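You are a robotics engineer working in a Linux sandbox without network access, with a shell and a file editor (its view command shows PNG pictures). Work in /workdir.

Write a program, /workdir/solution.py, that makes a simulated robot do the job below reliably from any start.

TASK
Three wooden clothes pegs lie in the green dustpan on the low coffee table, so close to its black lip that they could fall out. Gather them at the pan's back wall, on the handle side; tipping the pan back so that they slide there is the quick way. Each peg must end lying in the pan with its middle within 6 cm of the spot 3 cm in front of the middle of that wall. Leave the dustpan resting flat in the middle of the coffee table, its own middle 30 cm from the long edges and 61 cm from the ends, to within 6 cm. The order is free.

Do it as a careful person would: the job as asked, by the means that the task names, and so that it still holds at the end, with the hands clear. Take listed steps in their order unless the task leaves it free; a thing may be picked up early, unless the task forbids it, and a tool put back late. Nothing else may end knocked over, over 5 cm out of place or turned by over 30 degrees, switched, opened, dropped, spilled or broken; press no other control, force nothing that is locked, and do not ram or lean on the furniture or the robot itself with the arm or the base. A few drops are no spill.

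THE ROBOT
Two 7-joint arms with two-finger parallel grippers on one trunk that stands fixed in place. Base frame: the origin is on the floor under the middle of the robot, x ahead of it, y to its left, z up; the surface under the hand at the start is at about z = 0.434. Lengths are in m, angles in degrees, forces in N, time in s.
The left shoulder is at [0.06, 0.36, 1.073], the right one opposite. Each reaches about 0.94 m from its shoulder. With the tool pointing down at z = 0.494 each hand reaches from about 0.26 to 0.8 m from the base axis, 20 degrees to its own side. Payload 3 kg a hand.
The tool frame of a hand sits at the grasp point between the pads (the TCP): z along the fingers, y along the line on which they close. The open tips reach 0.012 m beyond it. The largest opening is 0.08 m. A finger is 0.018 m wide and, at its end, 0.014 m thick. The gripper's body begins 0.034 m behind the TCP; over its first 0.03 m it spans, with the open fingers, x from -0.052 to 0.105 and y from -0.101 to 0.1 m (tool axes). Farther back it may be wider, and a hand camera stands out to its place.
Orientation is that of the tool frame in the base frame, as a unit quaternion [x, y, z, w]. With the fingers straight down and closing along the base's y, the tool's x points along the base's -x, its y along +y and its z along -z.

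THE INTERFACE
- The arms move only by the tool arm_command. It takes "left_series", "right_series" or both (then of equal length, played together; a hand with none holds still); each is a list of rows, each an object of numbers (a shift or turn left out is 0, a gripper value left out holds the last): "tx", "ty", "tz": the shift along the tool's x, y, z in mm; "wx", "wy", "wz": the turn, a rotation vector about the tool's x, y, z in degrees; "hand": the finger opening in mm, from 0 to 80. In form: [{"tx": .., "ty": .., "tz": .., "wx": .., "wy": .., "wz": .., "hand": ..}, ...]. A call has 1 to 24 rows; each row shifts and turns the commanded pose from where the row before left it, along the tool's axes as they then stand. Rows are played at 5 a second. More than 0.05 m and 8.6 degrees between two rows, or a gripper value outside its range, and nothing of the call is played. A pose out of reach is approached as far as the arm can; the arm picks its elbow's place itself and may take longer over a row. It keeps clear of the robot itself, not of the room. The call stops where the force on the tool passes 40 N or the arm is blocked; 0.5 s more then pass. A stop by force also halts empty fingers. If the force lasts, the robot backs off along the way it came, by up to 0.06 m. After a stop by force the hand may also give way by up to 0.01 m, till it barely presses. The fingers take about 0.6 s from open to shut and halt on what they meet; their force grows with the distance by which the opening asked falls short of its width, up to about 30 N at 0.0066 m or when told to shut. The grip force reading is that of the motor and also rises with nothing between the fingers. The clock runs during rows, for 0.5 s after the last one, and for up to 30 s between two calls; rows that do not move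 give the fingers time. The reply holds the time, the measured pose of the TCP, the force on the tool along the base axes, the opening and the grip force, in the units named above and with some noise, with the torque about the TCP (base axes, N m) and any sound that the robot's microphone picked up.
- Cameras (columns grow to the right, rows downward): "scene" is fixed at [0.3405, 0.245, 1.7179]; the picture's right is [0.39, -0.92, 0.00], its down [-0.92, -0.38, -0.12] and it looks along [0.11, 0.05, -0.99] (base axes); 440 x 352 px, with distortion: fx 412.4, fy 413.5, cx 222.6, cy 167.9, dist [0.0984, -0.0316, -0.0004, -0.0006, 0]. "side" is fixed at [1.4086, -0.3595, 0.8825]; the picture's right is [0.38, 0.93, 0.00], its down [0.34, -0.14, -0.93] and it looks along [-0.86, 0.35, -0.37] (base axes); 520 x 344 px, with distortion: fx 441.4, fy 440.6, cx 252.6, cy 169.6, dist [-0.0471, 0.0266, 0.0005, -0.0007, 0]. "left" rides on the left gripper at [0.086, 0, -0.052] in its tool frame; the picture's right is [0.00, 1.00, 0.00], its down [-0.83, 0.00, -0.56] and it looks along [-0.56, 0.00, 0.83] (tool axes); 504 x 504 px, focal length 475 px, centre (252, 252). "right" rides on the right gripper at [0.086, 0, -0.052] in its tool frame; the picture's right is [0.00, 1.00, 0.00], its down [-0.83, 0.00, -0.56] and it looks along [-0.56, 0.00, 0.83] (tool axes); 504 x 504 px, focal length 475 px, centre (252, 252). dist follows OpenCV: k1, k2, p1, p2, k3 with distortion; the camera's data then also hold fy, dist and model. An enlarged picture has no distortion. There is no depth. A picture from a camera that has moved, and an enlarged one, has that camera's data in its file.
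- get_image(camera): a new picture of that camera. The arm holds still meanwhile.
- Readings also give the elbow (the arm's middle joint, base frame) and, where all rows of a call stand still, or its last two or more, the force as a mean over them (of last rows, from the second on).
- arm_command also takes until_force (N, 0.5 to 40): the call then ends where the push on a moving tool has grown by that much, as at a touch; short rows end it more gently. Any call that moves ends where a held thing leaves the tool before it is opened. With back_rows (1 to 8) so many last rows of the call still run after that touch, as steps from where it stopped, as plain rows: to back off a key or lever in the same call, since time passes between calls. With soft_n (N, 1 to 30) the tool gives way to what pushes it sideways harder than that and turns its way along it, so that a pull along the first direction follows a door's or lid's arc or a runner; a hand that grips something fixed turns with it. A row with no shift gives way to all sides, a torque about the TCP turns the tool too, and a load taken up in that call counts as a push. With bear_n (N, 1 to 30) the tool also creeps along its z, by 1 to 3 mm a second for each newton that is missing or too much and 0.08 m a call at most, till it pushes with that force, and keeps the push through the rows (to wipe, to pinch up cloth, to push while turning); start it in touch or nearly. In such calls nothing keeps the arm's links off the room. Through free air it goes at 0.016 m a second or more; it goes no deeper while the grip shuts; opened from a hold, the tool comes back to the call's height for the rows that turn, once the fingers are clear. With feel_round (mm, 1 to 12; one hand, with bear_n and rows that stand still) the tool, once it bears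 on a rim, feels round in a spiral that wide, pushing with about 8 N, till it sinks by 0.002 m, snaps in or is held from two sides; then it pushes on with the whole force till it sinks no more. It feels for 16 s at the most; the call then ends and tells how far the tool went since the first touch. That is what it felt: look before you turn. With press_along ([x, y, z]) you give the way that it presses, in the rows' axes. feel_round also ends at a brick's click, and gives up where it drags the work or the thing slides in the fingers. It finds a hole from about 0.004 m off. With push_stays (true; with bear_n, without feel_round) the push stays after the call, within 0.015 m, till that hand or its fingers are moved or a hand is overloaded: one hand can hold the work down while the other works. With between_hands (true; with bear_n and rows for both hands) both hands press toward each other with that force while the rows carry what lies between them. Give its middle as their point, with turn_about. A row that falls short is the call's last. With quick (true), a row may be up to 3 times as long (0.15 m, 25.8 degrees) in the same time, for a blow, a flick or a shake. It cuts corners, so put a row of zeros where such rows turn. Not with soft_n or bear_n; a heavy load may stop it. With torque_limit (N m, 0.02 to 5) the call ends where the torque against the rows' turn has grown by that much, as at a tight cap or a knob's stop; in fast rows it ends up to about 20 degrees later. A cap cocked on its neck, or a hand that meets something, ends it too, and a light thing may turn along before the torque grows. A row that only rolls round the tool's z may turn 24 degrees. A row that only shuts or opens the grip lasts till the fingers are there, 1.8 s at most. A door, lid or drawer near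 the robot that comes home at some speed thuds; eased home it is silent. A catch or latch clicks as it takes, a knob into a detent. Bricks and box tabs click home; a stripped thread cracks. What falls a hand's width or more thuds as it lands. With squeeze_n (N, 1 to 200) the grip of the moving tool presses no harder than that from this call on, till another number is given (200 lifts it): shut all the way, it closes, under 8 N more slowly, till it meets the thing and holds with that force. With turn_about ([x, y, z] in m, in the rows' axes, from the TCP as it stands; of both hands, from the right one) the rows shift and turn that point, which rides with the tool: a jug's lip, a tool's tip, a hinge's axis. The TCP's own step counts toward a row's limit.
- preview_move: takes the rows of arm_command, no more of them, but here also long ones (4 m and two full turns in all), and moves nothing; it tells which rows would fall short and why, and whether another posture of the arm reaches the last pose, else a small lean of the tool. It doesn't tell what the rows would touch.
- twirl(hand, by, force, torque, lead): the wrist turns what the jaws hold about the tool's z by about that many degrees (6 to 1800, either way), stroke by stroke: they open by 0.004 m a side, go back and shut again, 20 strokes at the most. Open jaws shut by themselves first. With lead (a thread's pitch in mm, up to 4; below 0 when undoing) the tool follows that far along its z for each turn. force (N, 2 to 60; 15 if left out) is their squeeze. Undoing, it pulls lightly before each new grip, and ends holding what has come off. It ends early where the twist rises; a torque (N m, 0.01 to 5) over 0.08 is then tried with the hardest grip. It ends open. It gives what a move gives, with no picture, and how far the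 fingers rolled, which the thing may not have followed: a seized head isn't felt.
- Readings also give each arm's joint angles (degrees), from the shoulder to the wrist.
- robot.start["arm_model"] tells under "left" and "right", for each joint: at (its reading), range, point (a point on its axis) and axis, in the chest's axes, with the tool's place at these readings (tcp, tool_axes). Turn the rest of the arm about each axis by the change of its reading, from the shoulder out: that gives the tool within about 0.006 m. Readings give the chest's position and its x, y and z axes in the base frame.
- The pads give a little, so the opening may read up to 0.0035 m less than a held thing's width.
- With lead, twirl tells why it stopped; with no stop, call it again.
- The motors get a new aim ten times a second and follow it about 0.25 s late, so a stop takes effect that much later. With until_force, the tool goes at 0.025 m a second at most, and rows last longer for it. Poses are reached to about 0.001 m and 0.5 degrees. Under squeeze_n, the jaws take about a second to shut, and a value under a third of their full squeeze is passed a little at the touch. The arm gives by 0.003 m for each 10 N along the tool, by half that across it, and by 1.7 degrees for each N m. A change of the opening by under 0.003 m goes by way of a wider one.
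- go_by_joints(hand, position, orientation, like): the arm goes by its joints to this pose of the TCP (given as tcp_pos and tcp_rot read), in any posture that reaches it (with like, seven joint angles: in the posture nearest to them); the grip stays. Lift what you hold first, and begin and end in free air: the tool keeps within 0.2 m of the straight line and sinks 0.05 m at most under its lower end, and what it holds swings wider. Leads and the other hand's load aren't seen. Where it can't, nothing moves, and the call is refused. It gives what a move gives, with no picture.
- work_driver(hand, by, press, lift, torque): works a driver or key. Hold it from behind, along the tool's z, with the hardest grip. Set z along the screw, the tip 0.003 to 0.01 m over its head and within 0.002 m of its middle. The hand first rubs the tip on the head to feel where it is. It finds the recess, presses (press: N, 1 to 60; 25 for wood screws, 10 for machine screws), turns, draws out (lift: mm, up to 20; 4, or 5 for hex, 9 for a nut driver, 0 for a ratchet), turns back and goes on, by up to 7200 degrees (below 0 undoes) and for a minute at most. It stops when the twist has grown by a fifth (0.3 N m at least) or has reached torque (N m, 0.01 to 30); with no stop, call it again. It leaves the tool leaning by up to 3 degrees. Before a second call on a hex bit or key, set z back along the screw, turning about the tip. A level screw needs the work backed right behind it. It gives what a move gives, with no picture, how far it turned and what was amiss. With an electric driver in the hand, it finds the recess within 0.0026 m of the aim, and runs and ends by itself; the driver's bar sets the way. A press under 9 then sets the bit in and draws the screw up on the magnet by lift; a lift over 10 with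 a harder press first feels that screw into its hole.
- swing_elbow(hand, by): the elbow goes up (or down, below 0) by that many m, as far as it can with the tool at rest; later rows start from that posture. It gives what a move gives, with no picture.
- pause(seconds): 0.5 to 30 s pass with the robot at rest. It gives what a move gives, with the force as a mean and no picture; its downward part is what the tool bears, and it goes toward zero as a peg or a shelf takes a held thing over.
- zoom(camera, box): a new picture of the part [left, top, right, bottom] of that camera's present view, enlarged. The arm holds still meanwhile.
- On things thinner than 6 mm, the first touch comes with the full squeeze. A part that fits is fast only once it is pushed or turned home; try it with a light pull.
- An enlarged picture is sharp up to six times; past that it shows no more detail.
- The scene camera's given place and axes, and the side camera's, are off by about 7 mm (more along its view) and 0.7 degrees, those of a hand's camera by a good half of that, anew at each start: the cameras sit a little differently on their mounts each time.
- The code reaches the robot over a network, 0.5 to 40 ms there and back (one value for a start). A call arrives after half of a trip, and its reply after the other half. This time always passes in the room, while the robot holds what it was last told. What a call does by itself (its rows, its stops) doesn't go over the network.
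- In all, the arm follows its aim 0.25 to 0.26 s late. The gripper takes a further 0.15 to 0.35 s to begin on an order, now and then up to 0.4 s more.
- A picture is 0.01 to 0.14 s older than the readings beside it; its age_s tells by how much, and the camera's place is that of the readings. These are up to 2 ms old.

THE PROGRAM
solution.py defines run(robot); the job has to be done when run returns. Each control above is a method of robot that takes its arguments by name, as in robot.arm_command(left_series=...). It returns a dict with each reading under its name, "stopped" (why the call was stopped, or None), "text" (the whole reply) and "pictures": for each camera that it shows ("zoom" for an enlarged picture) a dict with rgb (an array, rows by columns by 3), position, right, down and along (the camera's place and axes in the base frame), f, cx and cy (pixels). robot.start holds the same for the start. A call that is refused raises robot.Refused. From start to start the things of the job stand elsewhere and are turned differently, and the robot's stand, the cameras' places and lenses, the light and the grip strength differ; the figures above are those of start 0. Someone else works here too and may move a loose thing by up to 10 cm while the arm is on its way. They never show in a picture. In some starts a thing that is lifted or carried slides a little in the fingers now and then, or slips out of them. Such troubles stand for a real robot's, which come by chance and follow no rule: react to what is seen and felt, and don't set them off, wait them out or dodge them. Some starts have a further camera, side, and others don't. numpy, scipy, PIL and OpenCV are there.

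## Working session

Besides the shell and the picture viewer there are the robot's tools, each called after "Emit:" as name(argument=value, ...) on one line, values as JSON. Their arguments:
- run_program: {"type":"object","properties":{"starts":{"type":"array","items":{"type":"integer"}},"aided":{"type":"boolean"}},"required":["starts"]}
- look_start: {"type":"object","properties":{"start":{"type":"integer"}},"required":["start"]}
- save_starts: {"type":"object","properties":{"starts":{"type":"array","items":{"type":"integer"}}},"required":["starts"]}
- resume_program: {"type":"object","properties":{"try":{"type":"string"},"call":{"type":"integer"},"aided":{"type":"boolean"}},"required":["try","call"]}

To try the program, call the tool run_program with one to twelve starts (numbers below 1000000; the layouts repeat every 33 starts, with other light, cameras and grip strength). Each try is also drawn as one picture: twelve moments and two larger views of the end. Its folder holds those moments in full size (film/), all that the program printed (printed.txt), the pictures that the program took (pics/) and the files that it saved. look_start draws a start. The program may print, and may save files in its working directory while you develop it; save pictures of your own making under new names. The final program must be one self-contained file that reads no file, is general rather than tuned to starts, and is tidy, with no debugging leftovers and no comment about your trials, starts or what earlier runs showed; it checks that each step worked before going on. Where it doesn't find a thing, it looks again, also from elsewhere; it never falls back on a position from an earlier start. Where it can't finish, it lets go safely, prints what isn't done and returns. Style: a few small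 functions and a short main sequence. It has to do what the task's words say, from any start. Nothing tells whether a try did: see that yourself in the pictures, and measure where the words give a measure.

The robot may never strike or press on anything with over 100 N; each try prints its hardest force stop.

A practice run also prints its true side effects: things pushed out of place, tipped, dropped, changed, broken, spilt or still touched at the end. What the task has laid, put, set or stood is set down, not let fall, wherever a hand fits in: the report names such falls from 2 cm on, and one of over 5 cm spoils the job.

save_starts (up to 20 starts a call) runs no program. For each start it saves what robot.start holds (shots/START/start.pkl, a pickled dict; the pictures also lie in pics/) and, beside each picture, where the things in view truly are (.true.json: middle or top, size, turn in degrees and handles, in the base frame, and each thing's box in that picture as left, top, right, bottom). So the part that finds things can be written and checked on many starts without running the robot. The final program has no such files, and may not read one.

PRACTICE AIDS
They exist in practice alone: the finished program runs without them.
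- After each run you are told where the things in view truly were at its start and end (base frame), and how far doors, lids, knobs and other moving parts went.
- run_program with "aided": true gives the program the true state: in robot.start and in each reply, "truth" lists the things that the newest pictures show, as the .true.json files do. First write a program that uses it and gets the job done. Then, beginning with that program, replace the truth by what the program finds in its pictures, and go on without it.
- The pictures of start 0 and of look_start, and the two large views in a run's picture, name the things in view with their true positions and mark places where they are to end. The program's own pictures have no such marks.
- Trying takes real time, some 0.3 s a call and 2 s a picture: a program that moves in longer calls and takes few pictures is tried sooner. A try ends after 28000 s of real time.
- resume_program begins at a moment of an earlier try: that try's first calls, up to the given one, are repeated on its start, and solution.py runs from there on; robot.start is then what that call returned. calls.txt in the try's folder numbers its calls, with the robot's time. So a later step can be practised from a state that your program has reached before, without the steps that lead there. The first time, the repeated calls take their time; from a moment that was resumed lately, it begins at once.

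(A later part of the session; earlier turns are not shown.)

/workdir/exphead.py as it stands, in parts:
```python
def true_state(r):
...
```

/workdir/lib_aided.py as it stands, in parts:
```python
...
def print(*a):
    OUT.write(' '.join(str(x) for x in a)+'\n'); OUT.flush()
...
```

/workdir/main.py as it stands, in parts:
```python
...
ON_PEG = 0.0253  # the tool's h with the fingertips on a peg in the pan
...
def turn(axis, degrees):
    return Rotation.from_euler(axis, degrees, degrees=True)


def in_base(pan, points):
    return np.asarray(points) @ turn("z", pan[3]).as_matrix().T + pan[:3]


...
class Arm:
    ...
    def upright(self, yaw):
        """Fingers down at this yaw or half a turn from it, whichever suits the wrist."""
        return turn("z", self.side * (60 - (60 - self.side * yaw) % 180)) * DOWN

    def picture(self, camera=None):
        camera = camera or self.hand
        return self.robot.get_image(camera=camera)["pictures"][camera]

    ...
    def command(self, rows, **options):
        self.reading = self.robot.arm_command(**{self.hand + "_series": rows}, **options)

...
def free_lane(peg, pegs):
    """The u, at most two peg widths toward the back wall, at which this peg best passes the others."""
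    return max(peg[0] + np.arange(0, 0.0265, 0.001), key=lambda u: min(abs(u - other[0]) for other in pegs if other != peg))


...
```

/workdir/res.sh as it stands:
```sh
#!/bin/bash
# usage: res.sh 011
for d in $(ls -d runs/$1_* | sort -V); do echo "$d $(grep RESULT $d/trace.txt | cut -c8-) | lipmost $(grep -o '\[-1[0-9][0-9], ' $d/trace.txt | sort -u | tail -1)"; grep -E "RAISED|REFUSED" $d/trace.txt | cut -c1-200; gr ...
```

```bash
cd /workdir && cat runs/023_start42/printed.txt; grep -n -B8 -A6 "STOP.*40" runs/023_start42/trace.txt | cut -c1-420; cat hack.py
```

```text
Looking again: the dustpan has been moved
Looking again: the side wall slipped out of the fingers
Looking again: the fingertips missed the peg
Looking again: stopped in row 18 (left hand): the force on the tool passed its limit at 40 N (the readings are from after the stop); the commanded pose is now the measured one
Done: the pegs lie at the back wall and the dustpan rests in the middle of the table.
214-123 arm left 203.2 [0.417, 0.1668, 0.5485] F [0.4, 0.4, 0.0] T [0.0, 0.04, -0.01] w 0.0801 g 0.0 q [28, 62, 3, 130, 12, -12, 18] pan [0.55, 0.096, 0.434] 1.0 tilt 0 [[-85, -1, 9, 91], [-144, 10, 9, 90], [-130, 52, 9, 92]] 
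215-124 get_image {'camera': 'left'}
216-    refine -> (array([0.0038, 0.0052]), (0.06789649327259244)) 0.0
217-    still_there -> np.True_ 0.0
218-125 arm left 205.4 [0.417, 0.1667, 0.5478] F [0.3, -1.0, 0.4] T [0.0, -0.01, -0.02] w 0.0 g 21.8 q [28, 62, 3, 130, 12, -12, 18] pan [0.55, 0.096, 0.434] 1.0 tilt 0 [[-85, -1, 9, 91], [-144, 10, 9, 90], [-130, 52, 9, 92]] 
219-126 arm left 210.1 [0.4174, 0.1668, 0.4678] F [-0.5, 0.6, -0.4] T [0.02, 0.02, 0.0] w 0.0 g 21.9 q [28, 76, 2, 117, 11, -13, 18] pan [0.55, 0.096, 0.434] 1.0 tilt 0 [[-85, -1, 9, 91], [-144, 10, 9, 90], [-130, 52, 9, 92]] 
220-127 arm left 210.8 [0.4175, 0.1667, 0.4679] F [0.2, 0.6, 0.6] T [0.0, 0.05, 0.03] w 0.0 g 21.7 q [28, 76, 2, 117, 11, -13, 18] pan [0.55, 0.096, 0.434] 1.0 tilt 0 [[-85, -1, 9, 91], [-144, 10, 9, 90], [-130, 52, 9, 92]] 
221-128 arm left 212.4 [0.4176, 0.1666, 0.4604] F [-0.1, -0.9, -0.2] T [0.0, 0.02, 0.01] w 0.0 g 22.1 q [28, 78, 2, 115, 11, -13, 18] pan [0.55, 0.096, 0.434] 1.0 tilt 0 [[-85, -1, 9, 91], [-144, 10, 9, 90], [-130, 52, 9, 92]] STOP stopped in row 5 (left hand): the force on the tool changed by as much as was asked; the commanded pose now li
222:129 arm left 216.6 [0.4343, 0.1364, 0.4607] F [0.9, -0.7, -0.4] T [0.03, 0.02, -0.02] w 0.0096 g 1.5 q [31, 78, 2, 111, 13, -9, 20] pan [0.55, 0.096, 0.434] 1.0 tilt 0 [[-85, -1, 9, 91], [-144, 10, 9, 90], [-114, 23, 9, 92]] STOP stopped in row 18 (left hand): the force on the tool passed its limit at 40 N (the readings are from after the
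223-    drag_inward RAISED stopped in row 18 (left hand): the force on the tool passed its limit at 40 N (the readings are from after the stop); the commanded pose is now the measured one
224-130 arm left 218.9 [0.4334, 0.1371, 0.6214] F [0.3, -0.3, 0.1] T [-0.02, 0.0, 0.0] w 0.0003 g 0.0 q [32, 49, 2, 135, 14, -5, 20] pan [0.55, 0.096, 0.434] 1.0 tilt 0 [[-85, -1, 9, 91], [-144, 10, 9, 90], [-114, 21, 9, 92]] 
225-131 go_ left 222.1 [0.5021, 0.3605, 1.099] F [-0.1, 0.0, -0.3] T [0.02, 0.01, 0.0] w 0.0003 g 0.1 q [4, 3, -4, 109, 0, 102, 0] pan [0.55, 0.096, 0.434] 1.0 tilt 0 [[-85, -1, 9, 91], [-144, 10, 9, 90], [-114, 21, 9, 92]] 
226-132 arm left 224.4 [0.5023, 0.3602, 1.099] F [0.3, 0.0, 0.6] T [-0.06, 0.05, 0.02] w 0.0803 g 0.1 q [4, 3, -4, 109, 0, 102, 0] pan [0.55, 0.096, 0.434] 1.0 tilt 0 [[-85, -1, 9, 91], [-144, 10, 9, 90], [-114, 21, 9, 92]] 
227-133 get_image {'camera': 'scene'}
228-134 get_image {'camera': 'left'}

# ---- fault injection
_main = _run
_done = set()
def _once(k):
    if k in _done: return False
    _done.add(k); _log('HACK', k); return True
_draw, _drag, _tip, _move = draw_to_middle, drag_inward, tip_back, Arm.move
_mode = [None]
def draw_to_middle(arm, pan, middle):
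    if _once('peg out'):
        u, v = -0.131, 0.05 * (1 if arm.distance(in_base(pan, (-0.13, 0.05, 0))) < arm.distance(in_base(pan, (-0.13, -0.05, 0))) else -1)
        rot = arm.upright(pan[3] + 90)
        approach(arm, pan, (in_base(pan, (u + 0.003, v * 1.44, 0.0185)), rot), 36)
        arm.pinch('peg', 0.005, 0.02, squeeze=8)
        T = turn('z', OUT[2]) * rot
        arm.move([(in_base(pan, (u, v * 1.44, 0.06)), rot), (in_base(pan, (OUT[0], OUT[1] * np.sign(v), 0.06)), T), (in_base(pan, (OUT[0], OUT[1] * np.sign(v), 0.016)), T)], step=0.01)
        arm.let_go(8)
        return np.zeros(3)
    if _once('pan off'): pan = pan + (0.03, 0.02, 0, 0)
    _mode[0] = 'draw'
    return _draw(arm, pan, middle)
def drag_inward(arm, pan, peg, pegs):
    _mode[0] = 'drag'
    if _once('peg off'): peg = (peg[0] + 0.03, peg[1], peg[2])
    return _drag(arm, pan, peg, pegs)
def tip_back(arm, pan, middle):
    _mode[0] = 'tip'; _mode.append(0)
    return _tip(arm, pan, middle)
def _mv(self, way, **k):
    if _mode[0] == 'draw' and k.get('step') == 0.012 and _once('slip draw'):
        _move(self, [way[0], (0.7 * way[0][0] + 0.3 * way[1][0], way[0][1])], **k)
        self.grip(20); _move(self, [(self.aim[0] + 0.06 * UP, way[0][1])]); self.grip(0)
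        return _move(self, [(way[1][0] + 0.06 * UP, way[0][1])], **k)
    if _mode[0] == 'tip' and k.get('swing') == 2:
        _mode[-1] += 1
        if _mode[-1] == 3 and _once('slip tip'):
            self.command([{'hand': 27}] * 5)
    return _move(self, way, **k)
Arm.move = _mv
```

```bash
cd /workdir && ls runs/023_start42 runs/023_start42/film; grep -n "" runs/023_start42/calls.txt | sed -n 1,200p | cut -c1-200 | grep -n -i -E "bear|stop" | head -30
```

```text
runs/023_start42:
calls.txt
film
film.png
pics
printed.txt
solution.py
trace.txt

runs/023_start42/film:
00_0s.png
01_19s.png
02_45s.png
03_64s.png
04_90s.png
05_108s.png
06_130s.png
07_166s.png
08_201s.png
09_224s.png
10_281s.png
11_343s.png
```

```bash
cd /workdir && sed -n 120,135p runs/023_start42/calls.txt | cut -c1-400; cat exphead.py; cat exp2.py | head -60; grep -n "find_pegs ->\|locate_pan ->" runs/023_start42/trace.txt | cut -c1-220
```

```text
120 199.9 s go_by_joints
121 199.9 s get_image
122 201.3 s preview_move
123 203.2 s arm_command
124 203.2 s get_image
125 205.4 s arm_command
126 210.1 s arm_command
127 210.8 s arm_command
128 212.4 s arm_command
129 216.6 s arm_command
130 218.9 s arm_command
131 222.1 s go_by_joints
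132 224.4 s arm_command
133 224.4 s get_image
134 224.4 s get_image
135 224.5 s get_image

def true_state(r):
    t = r['truth']
    pan = [x for x in t if x['name'] == 'dustpan' and 'centre' in x][0]
    T = turn('z', pan['yaw'] + 180)
    o = np.array(pan['centre']) + T.apply([0.039, 0, -0.032])
    pegs = [np.round(T.inv().apply(np.array(x['centre']) - o) * 1000).astype(int).tolist() + [round((x['yaw'] - pan['yaw']) % 180)] for x in t if x['name'] == 'clothes peg']
    return np.r_[o[:2], TABLE_Z, (pan['yaw']+360) % 360 - 180], pegs


def true_state(r):
    t = r['truth']
    pan = [x for x in t if x['name'] == 'dustpan' and 'centre' in x][0]
    T = turn('z', pan['yaw'] + 180)
    o = np.array(pan['centre']) + T.apply([0.039, 0, -0.032])
    pegs = [np.round(T.inv().apply(np.array(x['centre']) - o) * 1000).astype(int).tolist() + [round((x['yaw'] - pan['yaw']) % 180)] for x in t if x['name'] == 'clothes peg']
    return np.r_[o[:2], TABLE_Z, (pan['yaw']+360) % 360 - 180], pegs


def run(robot):
    arm = Arm(robot, 'right')
    r = robot.get_image(camera='right')
    pan, pegs = true_state(r)
    print(pan, pegs)
    middle = np.array([0.452, -0.141, TABLE_Z])
    hold = turn("y", 6) * turn("z", -pan[3]) * arm.upright(pan[3])
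    for swivel in (0, -15, -30, -45, -60, -75, -90, 30, 60, 90):
        out = []
        for shift in ((0, 0), (-0.05, 0), (0.05, 0), (0.1, 0), (0, -0.06), (0, 0.06)):
            site = centred(middle, pan[3] + swivel) + (*shift, 0, 0)
            way = [holding(site, hold, tilt, 0.01) for tilt in range(8, 62, 4)]
            t = robot.preview_move(right_series=arm.rows(way, 4, 360))['text']
            import re
            m = re.search(r'\d+', t)
            out.append(60 if 'fall short' not in t else 4 * int(m.group()))
        print(swivel, out, t[:100])
17:    locate_pan -> array([ 0.6262, -0.2718,  0.434 ,  0.6952]) 0.3
22:    find_pegs -> [((-0.13199999999999992), (-0.047999999999999945), 90), ((-0.14399999999999993), (0.012000000000000108), 90), ((-0.12999999999999992), (0.05200000000000014), 90)] 1.3
43:    locate_pan -> array([ 0.626 , -0.2712,  0.434 ,  0.6252]) 0.2
48:    find_pegs -> [((-0.23599999999999993), (-0.0679999999999999), 115), ((-0.14599999999999985), (0.012000000000000177), 90), ((-0.13199999999999984), (0.05200000000000021), 90)] 1.4
71:    locate_pan -> array([ 0.6262, -0.2709,  0.434 ,  0.5931]) 0.3
76:    find_pegs -> [((-0.12999999999999992), (0.05200000000000014), 90), ((-0.08599999999999988), (9.71445146547012e-17), 90), ((-0.14399999999999993), (0.012000000000000108), 90)] 1.0
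92:    locate_pan -> array([ 0.6262, -0.2717,  0.434 ,  0.502 ]) 0.2
108:    locate_pan -> array([ 0.6261, -0.2718,  0.434 ,  0.5239]) 0.2
113:    find_pegs -> [((-0.08599999999999988), (9.71445146547012e-17), 90), ((-0.12999999999999992), (0.05200000000000014), 90), ((-0.14399999999999993), (0.012000000000000108), 90)] 0.9
146:    locate_pan -> array([ 0.6015, -0.1626,  0.434 ,  1.0601]) 0.2
151:    find_pegs -> [((-0.13199999999999992), (0.054000000000000145), 90), ((-0.08599999999999988), (9.71445146547012e-17), 90), ((-0.14399999999999993), (0.010000000000000106), 90)] 0.9
174:    locate_pan -> array([0.55  , 0.0938, 0.434 , 0.8666]) 0.3
179:    find_pegs -> [((-0.08599999999999988), (0.002000000000000099), 90), ((-0.13199999999999992), (0.054000000000000145), 90), ((-0.14599999999999994), (0.012000000000000108), 90)] 1.6
207:    locate_pan -> array([0.5504, 0.0945, 0.434 , 0.8967]) 0.3
212:    find_pegs -> [((-0.08599999999999988), (9.71445146547012e-17), 90), ((-0.13199999999999992), (0.054000000000000145), 90), ((-0.14599999999999994), (0.012000000000000108), 90)] 1.4
240:    locate_pan -> array([0.5503, 0.0945, 0.434 , 0.9667]) 0.3
245:    find_pegs -> [((-0.08599999999999988), (9.71445146547012e-17), 90), ((-0.11399999999999991), (0.022000000000000117), 90), ((-0.14399999999999993), (0.012000000000000108), 90)] 1.5
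279:    locate_pan -> array([0.4955, 0.0942, 0.434 , 1.1393]) 0.3
284:    find_pegs -> [((-0.08399999999999988), (0.002000000000000099), 90), ((-0.1119999999999999), (0.02400000000000012), 90), ((-0.13999999999999993), (0.010000000000000106), 90)] 1.5
306:    locate_pan -> array([0.5381, 0.0941, 0.434 , 1.1054]) 0.2
311:    find_pegs -> [((-0.13999999999999993), (0.010000000000000106), 90), ((-0.08399999999999988), (-0.0019999999999999046), 90), ((-0.1099999999999999), (0.020000000000000115), 90)] 1.4
343:    locate_pan -> array([0.5483, 0.0943, 0.434 , 1.2266]) 0.2
348:    find_pegs -> [((-0.029999999999999832), (0.004000000000000101), 100), ((-0.01799999999999982), (0.032000000000000126), 90), ((-0.003999999999999809), (9.71445146547012e-17), 90)] 2.6
```

```bash
cd /workdir && cat > exp3.py <<'EOF'

def run(robot):
    arm = Arm(robot, 'left')
    print(robot.start['text'][:700])
    pan = np.array([0.5504, 0.0945, 0.434, 0.8967])
    pegs = [(-0.086, 0.0, 90), (-0.132, 0.054, 90), (-0.146, 0.012, 90)]
    peg = pegs[1]
    u, v, yaw = peg
    lane, offset = (free_lane(peg, pegs), 0.016) if u < -0.05 else (u, 0.035)
    tip = np.clip((u, v, 0) + turn("z", yaw).apply([0.02 * np.sign(v), 0, 0]), (-1, -0.09, 0), (-0.005, 0.09, 0))
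    rotation = arm.upright(pan[3])
    def pose(du, dv, h):
        return in_base(pan, tip + (du, dv, h)), rotation
    way = [pose(lane - u, dv, ON_PEG) for dv in (0, offset * np.sign(v) - v)]
    rows = arm.rows(way, 0.003, 8)
    print(len(rows))
    arm.command(rows, bear_n=4)
    print(arm.reading['text'])
    print(true_state(arm.reading))
    for i in range(3):
        r = robot.pause(seconds=0.5); print(r['left_grip_width'], r['left_gripper_force'], r['left_contact_force'])
    arm.picture()
EOF
cat main.py exphead.py exp3.py > solution.py
```

```text
(no output)
```

Emit:
resume_program(try="023_start42", call=128, aided=true)

```text
start 42: the program ran to its end; ended at 221 s after 5 calls; force stops 0; side effects: clothes peg is still touched; picture: runs/024_start42/film.png
truly, at the start (base frame, m): clothes peg middle [0.496, -0.321, 0.443], turned 88.0 degrees; dustpan top [0.55, -0.271, 0.439], turned 180.0 degrees; clothes peg middle [0.483, -0.262, 0.443], turned 90.0 degrees; clothes peg middle [0.496, -0.221, 0.443], turned 92.0 degrees; dustpan middle [0.588, -0.271, 0.466], turned 180.0 degrees; coffee table top [0.498, 0.091, 0.434], turned 87.0 degrees
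truly, at the end (base frame, m): clothes peg middle [0.464, 0.093, 0.443], turned 92.0 degrees; dustpan top [0.473, 0.094, 0.439], turned -179.0 degrees; clothes peg middle [0.406, 0.103, 0.443], turned 91.0 degrees; clothes peg middle [0.435, 0.106, 0.443], turned 93.0 degrees; dustpan middle [0.511, 0.095, 0.466], turned -179.0 degrees; coffee table top [0.498, 0.091, 0.434], turned 87.0 degrees
t: 213.5
left_tcp_pos: [0.4176, 0.1668, 0.4605]
left_tcp_rot: [-0.007, 1.0, 0.0, 0.0]
left_contact_force: [0.0, -0.4, -0.5]
left_wrist_torque: [-0.03, 0.01, 0.01]
left_grip_width: 0.0
left_gripper_force: 21.7
left_joint angles: [27.6, 77.7, 2.7, 115.3, 11.8, -13.3, 17.5]
left_elbow: [0.3474, 0.2059, 1.058]
right_tcp_pos: [0.5024, -0.36, 1.099]
right_tcp_rot: [0.0, 0.957, 0.0, -0.291]
right_contact_force: [0.1, 0.6, 0.7]
right_wrist_torque: [0.0, -0.01, -0.05]
right_grip_width: 0.0799
right_gripper_force: 0.2
right_joint angles: [2.4, 2.7, -2.4, 108.9, 0.0, 102.2, -0.1]
right_elbow: [0.1596, -0.3605, 1.3851]
left joints allow a turn about the tool's z of: [340.0, -190.0]
chest position: [-0.0
19
t: 217.8
left_tcp_pos: [0.4338, 0.1287, 0.4601]
left_tcp_rot: [-0.008, 1.0, 0.0, 0.0]
left_contact_force: [0.5, -0.1, 3.5]
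left_wrist_torque: [0.0, 0.01, 0.0]
left_grip_width: 0.0
left_gripper_force: 22.1
left_joint angles: [32.3, 77.9, 2.0, 110.2, 13.8, -8.3, 19.9]
left_elbow: [0.3347, 0.1826, 1.0593]
right_tcp_pos: [0.5024, -0.36, 1.099]
right_tcp_rot: [0.0, 0.957, 0.0, -0.291]
right_contact_force: [0.1, 0.6, 0.1]
right_wrist_torque: [-0.02, 0.01, -0.01]
right_grip_width: 0.0799
right_gripper_force: 0.1
right_joint angles: [2.4, 2.7, -2.4, 108.9, 0.0, 102.2, -0.1]
right_elbow: [0.1596, -0.3605, 1.3851]
left joints allow a turn about the tool's z of: [310.0, -150.0]
chest position: [-0.0, -0.0001, 1.0729]
chest axes: [[1.0, 0.0, 0.0], [0.0, 1.0, 0.0], [0.0, 0.0, 1.0]]
(array([0.54999406, 0.09568064, 0.434     , 1.        ]), [[-86, -1, 9, 91], [-144, 10, 9, 90], [-115, 12, 9, 92]])
0.0 21.9 [0.9, 0.3, 2.6]
0.0 22.3 [0.7, 0.6, 2.5]
0.0 21.8 [0.1, 1.4, 3.7]
```

```bash
cd /workdir && cat > exp3.py <<'EOF'

def run(robot):
    print(robot.start['text'][:900])
    for i in range(3):
        r = robot.pause(seconds=0.5); print(r['left_grip_width'], r['left_gripper_force'], r['left_contact_force'], r['left_tcp_pos'])
    robot.get_image(camera='left')
EOF
cat main.py exphead.py exp3.py > solution.py
```

```text
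(no output)
```

Emit:
resume_program(try="023_start42", call=129, aided=true)

```text
start 42: the program ran to its end; ended at 221 s after 4 calls; force stops 0; side effects: clothes peg is still touched; picture: runs/025_start42/film.png
truly, at the start (base frame, m): clothes peg middle [0.496, -0.321, 0.443], turned 88.0 degrees; dustpan top [0.55, -0.271, 0.439], turned 180.0 degrees; clothes peg middle [0.483, -0.262, 0.443], turned 90.0 degrees; clothes peg middle [0.496, -0.221, 0.443], turned 92.0 degrees; dustpan middle [0.588, -0.271, 0.466], turned 180.0 degrees; coffee table top [0.498, 0.091, 0.434], turned 87.0 degrees
truly, at the end (base frame, m): clothes peg middle [0.464, 0.093, 0.443], turned 92.0 degrees; dustpan top [0.473, 0.094, 0.439], turned -179.0 degrees; clothes peg middle [0.406, 0.103, 0.443], turned 91.0 degrees; clothes peg middle [0.436, 0.109, 0.443], turned 93.0 degrees; dustpan middle [0.511, 0.095, 0.466], turned -179.0 degrees; coffee table top [0.498, 0.091, 0.434], turned 87.0 degrees
t: 217.8
left_tcp_pos: [0.4344, 0.1292, 0.4604]
left_tcp_rot: [-0.008, 1.0, 0.0, 0.0]
left_contact_force: [0.0, 0.6, 2.8]
left_wrist_torque: [-0.02, 0.03, 0.01]
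left_grip_width: 0.0
left_gripper_force: 21.7
left_joint angles: [32.2, 77.9, 2.0, 110.2, 13.8, -8.3, 19.8]
left_elbow: [0.3354, 0.1849, 1.057]
right_tcp_pos: [0.5024, -0.36, 1.099]
right_tcp_rot: [0.0, 0.957, 0.0, -0.291]
right_contact_force: [0.1, 0.6, 0.7]
right_wrist_torque: [0.0, -0.01, -0.05]
right_grip_width: 0.0799
right_gripper_force: 0.2
right_joint angles: [2.4, 2.7, -2.4, 108.9, 0.0, 102.2, -0.1]
right_elbow: [0.1596, -0.3605, 1.3851]
left joints allow a turn about the tool's z of: [310.0, -150.0]
chest position: [-0.0001, -0.0001, 1.0729]
chest axes: [[1.0, 0.0, 0.0001], [0.0, 1.0, 0.0], [-0.0001, 0.0, 1.0]]
0.0 22.1 [-0.2, 1.5, 2.3] [0.4344, 0.1292, 0.4604]
0.0 21.9 [0.6, 0.4, 2.8] [0.4344, 0.1292, 0.4604]
0.0 22.3 [0.5, 0.7, 2.6] [0.4344, 0.1292, 0.4604]
```

```bash
cd /workdir && cat main.py wrap.py > solution.py
```

```text
(no output)
```

Emit:
run_program(starts=[100,101,102,103,104,105,106,107,108,109,110,111], aided=true)

```text
start 100: the program ran to its end; ended at 140 s after 85 calls; force stops 0; side effects: none; picture: runs/026_start100/film.png
truly, at the start (base frame, m): clothes peg middle [0.475, -0.15, 0.443], turned 88.0 degrees; dustpan top [0.529, -0.1, 0.439], turned -180.0 degrees; clothes peg middle [0.462, -0.091, 0.443], turned 90.0 degrees; clothes peg middle [0.475, -0.05, 0.443], turned 92.0 degrees; dustpan middle [0.567, -0.1, 0.466], turned -180.0 degrees; coffee table top [0.448, 0.141, 0.434], turned 87.0 degrees
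truly, at the end (base frame, m): clothes peg middle [0.485, 0.113, 0.442], turned 94.0 degrees; dustpan top [0.422, 0.14, 0.439], turned -180.0 degrees; clothes peg middle [0.473, 0.156, 0.442], turned 71.0 degrees; clothes peg middle [0.496, 0.16, 0.442], turned 90.0 degrees; dustpan middle [0.46, 0.14, 0.466], turned -180.0 degrees; coffee table top [0.448, 0.141, 0.434], turned 87.0 degrees
Done: the pegs lie at the back wall and the dustpan rests in the middle of the table.

start 101: the program ran to its end; ended at 141 s after 85 calls; force stops 0; side effects: none; picture: runs/026_start101/film.png
truly, at the start (base frame, m): clothes peg middle [0.51, -0.198, 0.443], turned 133.0 degrees; dustpan top [0.513, -0.124, 0.439], turned -135.0 degrees; clothes peg middle [0.459, -0.165, 0.443], turned 135.0 degrees; clothes peg middle [0.439, -0.126, 0.443], turned 137.0 degrees; dustpan middle [0.539, -0.097, 0.466], turned -135.0 degrees; coffee table top [0.429, 0.134, 0.434], turned 132.0 degrees
truly, at the end (base frame, m): clothes peg middle [0.469, 0.143, 0.442], turned 134.0 degrees; dustpan top [0.409, 0.116, 0.439], turned -135.0 degrees; clothes peg middle [0.438, 0.156, 0.442], turned 127.0 degrees; clothes peg middle [0.45, 0.179, 0.442], turned 135.0 degrees; dustpan middle [0.436, 0.142, 0.466], turned -135.0 degrees; coffee table top [0.429, 0.134, 0.434], turned 132.0 degrees
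Done: the pegs lie at the back wall and the dustpan rests in the middle of the table.

start 102: the program ran to its end; ended at 138 s after 85 calls; force stops 0; side effects: none; picture: runs/026_start102/film.png
truly, at the start (base frame, m): clothes peg middle [0.407, -0.2, 0.443], turned 88.0 degrees; dustpan top [0.461, -0.15, 0.439], turned -180.0 degrees; clothes peg middle [0.394, -0.141, 0.443], turned 90.0 degrees; clothes peg middle [0.407, -0.1, 0.443], turned 92.0 degrees; dustpan middle [0.499, -0.15, 0.466], turned -180.0 degrees; coffee table top [0.448, 0.091, 0.434], turned 87.0 degrees
truly, at the end (base frame, m): clothes peg middle [0.474, 0.064, 0.442], turned 99.0 degrees; dustpan top [0.411, 0.095, 0.439], turned -179.0 degrees; clothes peg middle [0.46, 0.107, 0.442], turned 69.0 degrees; clothes peg middle [0.484, 0.113, 0.442], turned 91.0 degrees; dustpan middle [0.449, 0.095, 0.466], turned -179.0 degrees; coffee table top [0.448, 0.091, 0.434], turned 87.0 degrees
Done: the pegs lie at the back wall and the dustpan rests in the middle of the table.

start 103: the program ran to its end; ended at 145 s after 86 calls; force stops 0; side effects: none; picture: runs/026_start103/film.png
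truly, at the start (base frame, m): clothes peg middle [0.446, -0.152, 0.443], turned 88.0 degrees; dustpan top [0.5, -0.102, 0.439], turned -180.0 degrees; clothes peg middle [0.433, -0.093, 0.443], turned 90.0 degrees; clothes peg middle [0.446, -0.052, 0.443], turned 92.0 degrees; dustpan middle [0.538, -0.102, 0.466], turned -180.0 degrees; coffee table top [0.448, 0.191, 0.434], turned 87.0 degrees
truly, at the end (base frame, m): clothes peg middle [0.469, 0.149, 0.442], turned 101.0 degrees; dustpan top [0.405, 0.182, 0.439], turned -180.0 degrees; clothes peg middle [0.455, 0.194, 0.442], turned 69.0 degrees; clothes peg middle [0.479, 0.199, 0.442], turned 90.0 degrees; dustpan middle [0.443, 0.182, 0.466], turned -180.0 degrees; coffee table top [0.448, 0.191, 0.434], turned 87.0 degrees
Done: the pegs lie at the back wall and the dustpan rests in the middle of the table.

start 104: the program ran to its end; ended at 142 s after 85 calls; force stops 0; side effects: none; picture: runs/026_start104/film.png
truly, at the start (base frame, m): clothes peg middle [0.446, -0.051, 0.443], turned 88.0 degrees; dustpan top [0.5, -0.001, 0.439], turned -180.0 degrees; clothes peg middle [0.433, 0.008, 0.443], turned 90.0 degrees; clothes peg middle [0.446, 0.049, 0.443], turned 92.0 degrees; dustpan middle [0.538, -0.001, 0.466], turned -180.0 degrees; coffee table top [0.448, 0.191, 0.434], turned 87.0 degrees
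truly, at the end (base frame, m): clothes peg middle [0.486, 0.143, 0.442], turned 103.0 degrees; dustpan top [0.421, 0.18, 0.439], turned -180.0 degrees; clothes peg middle [0.47, 0.187, 0.442], turned 75.0 degrees; clothes peg middle [0.495, 0.194, 0.442], turned 90.0 degrees; dustpan middle [0.459, 0.18, 0.466], turned -180.0 degrees; coffee table top [0.448, 0.191, 0.434], turned 87.0 degrees
Done: the pegs lie at the back wall and the dustpan rests in the middle of the table.

start 105: the program ran to its end; ended at 139 s after 85 calls; force stops 0; side effects: none; picture: runs/026_start105/film.png
truly, at the start (base frame, m): clothes peg middle [0.342, -0.15, 0.443], turned 88.0 degrees; dustpan top [0.396, -0.1, 0.439], turned -180.0 degrees; clothes peg middle [0.329, -0.091, 0.443], turned 90.0 degrees; clothes peg middle [0.342, -0.05, 0.443], turned 92.0 degrees; dustpan middle [0.434, -0.1, 0.466], turned -180.0 degrees; coffee table top [0.448, 0.141, 0.434], turned 87.0 degrees
truly, at the end (base frame, m): clothes peg middle [0.478, 0.114, 0.442], turned 90.0 degrees; dustpan top [0.417, 0.134, 0.439], turned -179.0 degrees; clothes peg middle [0.466, 0.144, 0.442], turned 84.0 degrees; clothes peg middle [0.49, 0.152, 0.442], turned 91.0 degrees; dustpan middle [0.454, 0.135, 0.466], turned -179.0 degrees; coffee table top [0.448, 0.141, 0.434], turned 87.0 degrees
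Done: the pegs lie at the back wall and the dustpan rests in the middle of the table.

start 106: the program ran to its end; ended at 168 s after 102 calls; force stops 0; side effects: none; picture: runs/026_start106/film.png
truly, at the start (base frame, m): clothes peg middle [0.498, -0.139, 0.443], turned 133.0 degrees; dustpan top [0.501, -0.065, 0.439], turned -135.0 degrees; clothes peg middle [0.447, -0.106, 0.443], turned 135.0 degrees; clothes peg middle [0.427, -0.067, 0.443], turned 137.0 degrees; dustpan middle [0.527, -0.038, 0.466], turned -135.0 degrees; coffee table top [0.429, 0.204, 0.434], turned 132.0 degrees
truly, at the end (base frame, m): clothes peg middle [0.468, 0.215, 0.442], turned 134.0 degrees; dustpan top [0.414, 0.183, 0.439], turned -135.0 degrees; clothes peg middle [0.443, 0.223, 0.442], turned 132.0 degrees; clothes peg middle [0.453, 0.248, 0.442], turned 135.0 degrees; dustpan middle [0.441, 0.21, 0.466], turned -135.0 degrees; coffee table top [0.429, 0.204, 0.434], turned 132.0 degrees
Done: the pegs lie at the back wall and the dustpan rests in the middle of the table.

start 107: the program ran to its end; ended at 139 s after 86 calls; force stops 0; side effects: none; picture: runs/026_start107/film.png
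truly, at the start (base frame, m): clothes peg middle [0.491, -0.2, 0.443], turned 88.0 degrees; dustpan top [0.545, -0.15, 0.439], turned 180.0 degrees; clothes peg middle [0.478, -0.141, 0.443], turned 90.0 degrees; clothes peg middle [0.491, -0.1, 0.443], turned 92.0 degrees; dustpan middle [0.583, -0.15, 0.466], turned 180.0 degrees; coffee table top [0.448, 0.091, 0.434], turned 87.0 degrees
truly, at the end (base frame, m): clothes peg middle [0.466, 0.06, 0.442], turned 98.0 degrees; dustpan top [0.402, 0.095, 0.439], turned -180.0 degrees; clothes peg middle [0.453, 0.108, 0.442], turned 71.0 degrees; clothes peg middle [0.476, 0.112, 0.442], turned 90.0 degrees; dustpan middle [0.44, 0.095, 0.466], turned -180.0 degrees; coffee table top [0.448, 0.091, 0.434], turned 87.0 degrees
Done: the pegs lie at the back wall and the dustpan rests in the middle of the table.

start 108: the program ran to its end; ended at 172 s after 106 calls; force stops 1, the hardest at 40 N; side effects: none; picture: runs/026_start108/film.png
truly, at the start (base frame, m): clothes peg middle [0.496, -0.321, 0.443], turned 88.0 degrees; dustpan top [0.55, -0.271, 0.439], turned 180.0 degrees; clothes peg middle [0.483, -0.262, 0.443], turned 90.0 degrees; clothes peg middle [0.496, -0.221, 0.443], turned 92.0 degrees; dustpan middle [0.588, -0.271, 0.466], turned 180.0 degrees; coffee table top [0.498, 0.091, 0.434], turned 87.0 degrees
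truly, at the end (base frame, m): clothes peg middle [0.534, 0.06, 0.442], turned 90.0 degrees; dustpan top [0.472, 0.08, 0.439], turned -179.0 degrees; clothes peg middle [0.521, 0.09, 0.442], turned 84.0 degrees; clothes peg middle [0.545, 0.097, 0.442], turned 91.0 degrees; dustpan middle [0.51, 0.08, 0.466], turned -179.0 degrees; coffee table top [0.498, 0.091, 0.434], turned 87.0 degrees
Looking again: stopped in row 3 (left hand): the force on the tool passed its limit at 40 N (the readings are from after the stop); the commanded pose is now the measured one
Done: the pegs lie at the back wall and the dustpan rests in the middle of the table.

start 109: the program ran to its end; ended at 176 s after 108 calls; force stops 0; side effects: none; picture: runs/026_start109/film.png
truly, at the start (base frame, m): clothes peg middle [0.495, -0.142, 0.443], turned 133.0 degrees; dustpan top [0.498, -0.068, 0.439], turned -135.0 degrees; clothes peg middle [0.444, -0.109, 0.443], turned 135.0 degrees; clothes peg middle [0.424, -0.07, 0.443], turned 137.0 degrees; dustpan middle [0.525, -0.041, 0.466], turned -135.0 degrees; coffee table top [0.429, 0.204, 0.434], turned 132.0 degrees
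truly, at the end (base frame, m): clothes peg middle [0.463, 0.211, 0.442], turned 137.0 degrees; dustpan top [0.404, 0.183, 0.439], turned -135.0 degrees; clothes peg middle [0.429, 0.225, 0.442], turned 110.0 degrees; clothes peg middle [0.444, 0.247, 0.442], turned 135.0 degrees; dustpan middle [0.43, 0.21, 0.466], turned -135.0 degrees; coffee table top [0.429, 0.204, 0.434], turned 132.0 degrees
Done: the pegs lie at the back wall and the dustpan rests in the middle of the table.

start 110: the program ran to its end; ended at 140 s after 86 calls; force stops 0; side effects: none; picture: runs/026_start110/film.png
truly, at the start (base frame, m): clothes peg middle [0.356, -0.1, 0.443], turned 88.0 degrees; dustpan top [0.41, -0.05, 0.439], turned -180.0 degrees; clothes peg middle [0.343, -0.041, 0.443], turned 90.0 degrees; clothes peg middle [0.356, 0.0, 0.443], turned 92.0 degrees; dustpan middle [0.448, -0.05, 0.466], turned -180.0 degrees; coffee table top [0.448, 0.191, 0.434], turned 87.0 degrees
truly, at the end (base frame, m): clothes peg middle [0.483, 0.165, 0.442], turned 90.0 degrees; dustpan top [0.422, 0.19, 0.439], turned 179.0 degrees; clothes peg middle [0.471, 0.203, 0.442], turned 70.0 degrees; clothes peg middle [0.495, 0.209, 0.442], turned 90.0 degrees; dustpan middle [0.46, 0.189, 0.466], turned 179.0 degrees; coffee table top [0.448, 0.191, 0.434], turned 87.0 degrees
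Done: the pegs lie at the back wall and the dustpan rests in the middle of the table.

start 111: the program ran to its end; ended at 141 s after 86 calls; force stops 0; side effects: none; picture: runs/026_start111/film.png
truly, at the start (base frame, m): clothes peg middle [0.446, -0.292, 0.443], turned 88.0 degrees; dustpan top [0.5, -0.242, 0.439], turned 180.0 degrees; clothes peg middle [0.433, -0.233, 0.443], turned 90.0 degrees; clothes peg middle [0.446, -0.192, 0.443], turned 92.0 degrees; dustpan middle [0.538, -0.242, 0.466], turned 180.0 degrees; coffee table top [0.448, 0.091, 0.434], turned 87.0 degrees
truly, at the end (base frame, m): clothes peg middle [0.486, 0.067, 0.442], turned 90.0 degrees; dustpan top [0.425, 0.083, 0.439], turned -180.0 degrees; clothes peg middle [0.474, 0.094, 0.442], turned 87.0 degrees; clothes peg middle [0.498, 0.1, 0.442], turned 90.0 degrees; dustpan middle [0.463, 0.083, 0.466], turned -180.0 degrees; coffee table top [0.448, 0.091, 0.434], turned 87.0 degrees
Done: the pegs lie at the back wall and the dustpan rests in the middle of the table.
```

```bash
cd /workdir && ./res.sh 026; grep -n -B9 -A4 "STOP.*limit" runs/026_start108/trace.txt | cut -c1-330
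```

```text
runs/026_start100 t 140.4 calls 85 pan off 12 tilt 0 yaw 0.0 pegs [31, 16, 34] table [0.448, 0.141, 0.434] | lipmost [-145, 
runs/026_start101 t 140.6 calls 85 pan off 11 tilt 0 yaw 45.0 pegs [27, 9, 32] table [0.429, 0.134, 0.434] | lipmost [-144, 
runs/026_start102 t 138.0 calls 85 pan off 4 tilt 0 yaw 1.0 pegs [35, 12, 32] table [0.448, 0.091, 0.434] | lipmost [-145, 
runs/026_start103 t 144.7 calls 86 pan off 10 tilt 0 yaw 0.0 pegs [37, 12, 32] table [0.448, 0.191, 0.434] | lipmost [-145, 
runs/026_start104 t 141.8 calls 85 pan off 16 tilt 0 yaw 0.0 pegs [41, 7, 30] table [0.448, 0.191, 0.434] | lipmost [-144, 
runs/026_start105 t 138.8 calls 85 pan off 8 tilt 0 yaw 1.0 pegs [26, 9, 32] table [0.448, 0.141, 0.434] | lipmost [-145, 
runs/026_start106 t 167.6 calls 102 pan off 13 tilt 0 yaw 45.0 pegs [21, 8, 32] table [0.429, 0.204, 0.434] | lipmost [-144, 
runs/026_start107 t 139.1 calls 86 pan off 9 tilt 0 yaw 0.0 pegs [39, 14, 32] table [0.448, 0.091, 0.434] | lipmost [-145, 
runs/026_start108 t 171.7 calls 106 pan off 16 tilt 0 yaw 1.0 pegs [25, 10, 31] table [0.498, 0.091, 0.434] | lipmost [-144, 
    drag_inward RAISED stopped in row 3 (left hand): the force on the tool passed its limit at 40 N (the readings are from after the stop); the commanded pose is now the measured one
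runs/026_start109 t 175.5 calls 108 pan off 6 tilt 0 yaw 45.0 pegs [27, 11, 32] table [0.429, 0.204, 0.434] | lipmost [-144, 
    find_table RAISED the table is not seen well enough
runs/026_start110 t 139.9 calls 86 pan off 12 tilt 0 yaw -1.0 pegs [28, 14, 33] table [0.448, 0.191, 0.434] | lipmost [-144, 
runs/026_start111 t 140.9 calls 86 pan off 17 tilt 0 yaw 0.0 pegs [21, 11, 31] table [0.448, 0.091, 0.434] | lipmost [-144, 
52-30 preview_move every row is in reach
53-31 arm left 50.3 [0.4162, 0.153, 0.5486] F [0.7, 0.1, -0.4] T [0.01, 0.02, -0.01] w 0.0802 g 0.0 q [30, 62, 3, 129, 12, -11, 19] pan [0.546, 0.081, 0.434] 0.0 tilt 0 [[-131, -51, 9, 88], [-144, 8, 9, 90], [-131, 49, 9, 92]] 
54-32 get_image {'camera': 'left'}
55-    refine -> (array([-0.0013, -0.0019]), (0.14896071670265218)) 0.1
56-    still_there -> np.True_ 0.1
57-33 arm left 52.7 [0.4161, 0.1527, 0.5479] F [-0.3, -0.4, 0.5] T [-0.01, 0.01, -0.01] w 0.0001 g 21.8 q [30, 62, 3, 129, 12, -11, 19] pan [0.546, 0.081, 0.434] 0.0 tilt 0 [[-131, -51, 9, 88], [-144, 8, 9, 90], [-131, 49, 9, 92]] 
58-34 arm left 57.4 [0.4153, 0.1516, 0.4682] F [-0.5, -0.1, -0.5] T [0.02, 0.0, 0.02] w 0.0001 g 22.1 q [30, 76, 2, 116, 12, -12, 20] pan [0.546, 0.081, 0.434] 0.0 tilt 0 [[-131, -51, 9, 88], [-144, 8, 9, 90], [-131, 49, 9, 92]] 
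59-35 arm left 58.1 [0.4152, 0.1517, 0.4683] F [-1.2, 0.6, -0.4] T [-0.01, 0.02, -0.02] w 0.0001 g 21.8 q [30, 76, 2, 116, 12, -12, 20] pan [0.546, 0.081, 0.434] 0.0 tilt 0 [[-131, -51, 9, 88], [-144, 8, 9, 90], [-131, 49, 9, 92]] 
60-36 arm left 59.8 [0.4153, 0.1516, 0.4603] F [-0.5, -0.5, 0.5] T [0.0, 0.0, 0.0] w 0.0001 g 22.4 q [30, 78, 2, 114, 12, -12, 20] pan [0.546, 0.081, 0.434] 0.0 tilt 0 [[-131, -51, 9, 88], [-144, 8, 9, 90], [-130, 49, 9, 92]] STOP stopped in row 6 (left hand): the force on the tool changed by as much as was asked; the commanded 
61:37 arm left 60.8 [0.4181, 0.1513, 0.4606] F [0.0, 0.5, -0.3] T [0.0, 0.03, -0.01] w 0.0054 g 4.6 q [30, 78, 2, 114, 12, -12, 19] pan [0.546, 0.081, 0.434] 0.0 tilt 0 [[-131, -51, 9, 88], [-144, 8, 9, 90], [-127, 45, 9, 92]] STOP stopped in row 3 (left hand): the force on the tool passed its limit at 40 N (the readings are fro
62-    drag_inward RAISED stopped in row 3 (left hand): the force on the tool passed its limit at 40 N (the readings are from after the stop); the commanded pose is now the measured one
63-38 arm left 63.1 [0.4184, 0.1522, 0.6207] F [-0.6, -0.4, -0.7] T [0.0, 0.0, 0.0] w 0.0 g 0.0 q [31, 49, 2, 138, 14, -7, 19] pan [0.546, 0.081, 0.434] 0.0 tilt 0 [[-131, -51, 9, 88], [-144, 8, 9, 90], [-127, 43, 9, 92]] 
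64-39 go_ left 66.4 [0.5015, 0.3607, 1.099] F [-1.1, 0.6, -0.4] T [0.01, -0.01, 0.03] w 0.0 g 0.1 q [5, 3, -5, 109, 0, 102, 0] pan [0.546, 0.081, 0.434] 0.0 tilt 0 [[-131, -51, 9, 88], [-144, 8, 9, 90], [-127, 43, 9, 92]] 
65-40 arm left 68.3 [0.502, 0.3603, 1.0992] F [-0.1, -0.6, 1.1] T [0.01, 0.04, 0.02] w 0.0796 g 0.1 q [5, 3, -5, 109, 0, 102, 0] pan [0.546, 0.081, 0.434] 0.0 tilt 0 [[-131, -51, 9, 88], [-144, 8, 9, 90], [-127, 43, 9, 92]] 
```

```bash
cd /workdir && for d in runs/026_* runs/022_*; do echo -n "$d: "; grep -B2 "drag_inward ->" $d/trace.txt | grep " arm " | awk 'NR%2==1' | sed -E 's/.* arm (left|right) [0-9.]* (\[[^]]*\]).* g ([0-9.]*) q (\[[^]]*\]).*/\1 \2 g\3 \4/' | tr '\n' '|'; echo; done; ls runs/026_start108/pics | head -30
```

```text
runs/026_start100: left [0.3933, 0.1778, 0.4603] g27.7 [26, 78, 5, 119, 16, -17, 12]|left [0.371, 0.1048, 0.4603] g30.8 [38, 78, 4, 116, 15, -14, 24]|
runs/026_start101: left [0.3611, 0.1208, 0.4602] g15.8 [33, 79, 10, 115, 37, -18, 44]|left [0.3992, 0.0549, 0.4602] g15.6 [45, 78, 3, 106, 31, -5, 59]|
runs/026_start102: left [0.3811, 0.1326, 0.4601] g28.5 [34, 78, 5, 117, 18, -15, 18]|left [0.3615, 0.0588, 0.4602] g29.2 [45, 78, 3, 112, 15, -10, 31]|
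runs/026_start103: left [0.3814, 0.2149, 0.4601] g22.4 [17, 80, 11, 120, 29, -22, -8]|left [0.3599, 0.1438, 0.4601] g33.9 [30, 79, 9, 119, 27, -19, 7]|
runs/026_start104: left [0.3926, 0.2158, 0.4602] g24.9 [18, 79, 9, 120, 25, -20, -4]|left [0.3715, 0.144, 0.4603] g25.0 [31, 78, 7, 118, 24, -18, 10]|
runs/026_start105: left [0.3881, 0.1698, 0.4602] g18.9 [28, 78, 5, 119, 16, -17, 14]|left [0.369, 0.0971, 0.4604] g18.5 [39, 78, 3, 115, 14, -14, 27]|
runs/026_start106: left [0.3671, 0.1873, 0.46] g26.3 [19, 81, 14, 119, 36, -24, 32]|left [0.4024, 0.1227, 0.4603] g24.8 [33, 78, 7, 111, 35, -12, 45]|
runs/026_start107: left [0.3766, 0.1312, 0.4602] g28.9 [34, 78, 5, 117, 17, -16, 18]|left [0.354, 0.0612, 0.4603] g29.6 [45, 78, 3, 113, 16, -11, 30]|
runs/026_start108: left [0.4461, 0.1166, 0.4601] g21.8 [33, 78, 1, 108, 12, -6, 22]|left [0.4244, 0.0426, 0.4604] g21.1 [43, 79, 0, 103, 10, -2, 33]|
runs/026_start109: left [0.3581, 0.189, 0.4603] g16.8 [19, 81, 14, 120, 34, -25, 35]|left [0.3946, 0.1236, 0.4603] g15.0 [33, 78, 8, 112, 39, -13, 42]|
runs/026_start110: left [0.3946, 0.2276, 0.4602] g18.1 [15, 79, 10, 120, 27, -22, -9]|left [0.3727, 0.1532, 0.4604] g17.8 [29, 79, 8, 118, 27, -19, 4]|
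runs/026_start111: left [0.3993, 0.1192, 0.4602] g34.5 [35, 78, 3, 114, 16, -12, 20]|left [0.3776, 0.046, 0.4606] g34.4 [45, 78, 2, 109, 14, -7, 33]|
runs/022_start40: left [0.3542, 0.187, 0.4602] g26.7 [20, 81, 14, 121, 33, -25, 36]|left [0.39, 0.1207, 0.4604] g26.1 [33, 79, 9, 112, 41, -13, 40]|
runs/022_start42: left [0.442, 0.1278, 0.4602] g22.0 [32, 78, 2, 109, 13, -7, 20]|left [0.4225, 0.0545, 0.4603] g21.7 [42, 78, 0, 105, 10, -4, 32]|
runs/022_start50: left [0.3861, 0.1293, 0.4601] g34.0 [34, 78, 4, 116, 17, -14, 18]|left [0.3661, 0.0568, 0.4604] g34.1 [45, 78, 2, 112, 14, -10, 31]|
runs/022_start79: right [0.514, -0.1735, 0.4602] g23.8 [24, 79, 0, 102, 12, 0, 11]|right [0.5338, -0.1, 0.4604] g24.7 [32, 82, -1, 92, 11, 7, 20]|
runs/022_start89: right [0.5074, -0.1706, 0.4603] g28.6 [25, 79, 0, 102, 13, -2, 12]|right [0.5291, -0.0976, 0.4603] g29.4 [33, 81, -2, 92, 13, 7, 20]|
runs/022_start94: right [0.5056, -0.1797, 0.4602] g22.0 [24, 79, 1, 103, 14, -2, 10]|right [0.524, -0.1087, 0.4603] g21.9 [31, 81, -1, 94, 11, 5, 20]|
000_left.json
000_left.png
000_right.json
000_right.png
000_scene.json
000_scene.png
000_side.json
000_side.png
004_scene.json
004_scene.png
005_left.json
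005_left.png
006_right.json
006_right.png
009_right.json
009_right.png
011_right.json
011_right.png
013_right.json
013_right.png
017_right.json
017_right.png
032_left.json
032_left.png
034_left.json
034_left.png
036_left.json
036_left.png
040_left.json
040_left.png
```

```bash
cd /workdir && grep -rhoE "passed its limit at [0-9.]+ N" runs/*/printed.txt runs/*/trace.txt | sort | uniq -c; grep -rlE "passed its limit at" runs/*/trace.txt runs/*/printed.txt; ls runs/026_start108/pics | sed -n 30,44p
```

```text
      8 passed its limit at 40 N
runs/023_start42/trace.txt
runs/026_start108/trace.txt
runs/006_start4/printed.txt
runs/023_start42/printed.txt
runs/026_start108/printed.txt
040_left.png
052_scene.json
052_scene.png
053_left.json
053_left.png
054_right.json
054_right.png
057_left.json
057_left.png
059_left.json
059_left.png
061_left.json
061_left.png
065_left.json
065_left.png
```

View /workdir/runs/026_start108/pics/040_left.png

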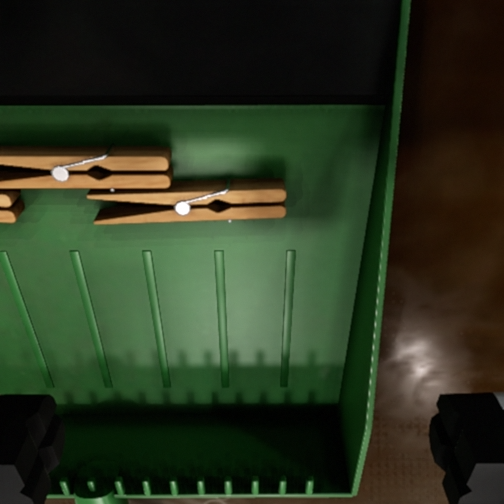

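```bash
cd /workdir && cat runs/006_start4/printed.txt | cut -c1-400 | grep -B6 -A3 "limit" | head -40; grep -n "find_pegs ->\|locate_pan ->" runs/026_start108/trace.txt | cut -c1-220 | head -4; grep -m1 "STOP" runs/026_start108/trace.txt; sed -n 30,40p runs/026_start108/calls.txt
```

```text
   force 21.8 0.0219 [-1.1, 0.7, 0.1] [0. 0. 0.]
pause 29.3 [0.6108, -0.1032, 0.4875] F [-0.2, -0.1, -0.9] T [0.2, 0.03, -0.08] w 0.0218 [] | pan [ 0.582 -0.103  0.438] 0.0 2 [([-130, -50, 4], 88), ([-143, 9, 2], 90), ([-129, 50, 4], 92)] [111.8, 113.4, 110.9]
--- lean -6 [0.028, 0, 0.045]
   force 22.1 0.0222 [-0.3, -0.4, -0.3] [ 0.    -0.001  0.   ]
pause 43.3 [0.6106, -0.1026, 0.4865] F [-0.1, -0.1, -2.4] T [-0.11, -0.15, 0.03] w 0.0222 [] | pan [ 0.581 -0.103  0.438] 0.0 2 [([-129, -49, 4], 88), ([-142, 9, 3], 89), ([-128, 51, 4], 91)] [110.5, 112.4, 110.5]
--- lean 0 [0.016, 0, 0.044]
STOP stopped in row 5 (right hand): the force on the tool passed its limit at 40 N (the readings are from after the stop); the commanded pose is now the me
short [0.016 0.229]
   force 22.1 0.0217 [0.5, -0.2, 0.9] [ 0.    -0.001  0.   ]
short [0.005 0.319]
pause 57.4 [0.599, -0.1014, 0.4927] F [-0.2, -0.9, 10.8] T [-0.29, -0.04, -0.1] w 0.0217 [] | pan [ 0.577 -0.101  0.434] 0.0 7 [([-132, -50, 10], 88), ([-145, 9, 10], 89), ([-131, 50, 10], 91)] [113.6, 115.4, 112.7]
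STOP stopped in row 4 (right hand): the force on the tool passed its limit at 40 N (the readings are from after the stop); the commanded pose is now the me
short [0.015 1.749]
--- lean 0 [0.016, 0, 0.036]
   force 22.6 0.0223 [-0.3, -0.2, -1.5] [ 0.    -0.001  0.   ]
17:    locate_pan -> array([ 0.6289, -0.2727,  0.434 ,  0.2605]) 0.3
22:    find_pegs -> [((-0.13199999999999992), (0.05200000000000014), 90), ((-0.13199999999999992), (-0.047999999999999945), 90), ((-0.14599999999999994), (0.010000000000000106), 90)] 1.4
46:    locate_pan -> array([0.5482, 0.0813, 0.434 , 0.528 ]) 0.3
51:    find_pegs -> [((-0.13199999999999992), (0.05200000000000014), 90), ((-0.14599999999999994), (0.010000000000000106), 90), ((-0.13199999999999992), (-0.047999999999999945), 90)] 1.4
36 arm left 59.8 [0.4153, 0.1516, 0.4603] F [-0.5, -0.5, 0.5] T [0.0, 0.0, 0.0] w 0.0001 g 22.4 q [30, 78, 2, 114, 12, -12, 20] pan [0.546, 0.081, 0.434] 0.0 tilt 0 [[-131, -51, 9, 88], [-144, 8, 9, 90], [-130, 49, 9, 92]] STOP stopped in row 6 (left hand): the force on the tool changed by as much as was asked; the commanded pose now li
30 48.6 s preview_move
31 50.3 s arm_command
32 50.3 s get_image
33 52.7 s arm_command
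34 57.4 s arm_command
35 58.1 s arm_command
36 59.8 s arm_command
37 60.8 s arm_command
38 63.1 s arm_command
39 66.4 s go_by_joints
40 68.3 s arm_command
```

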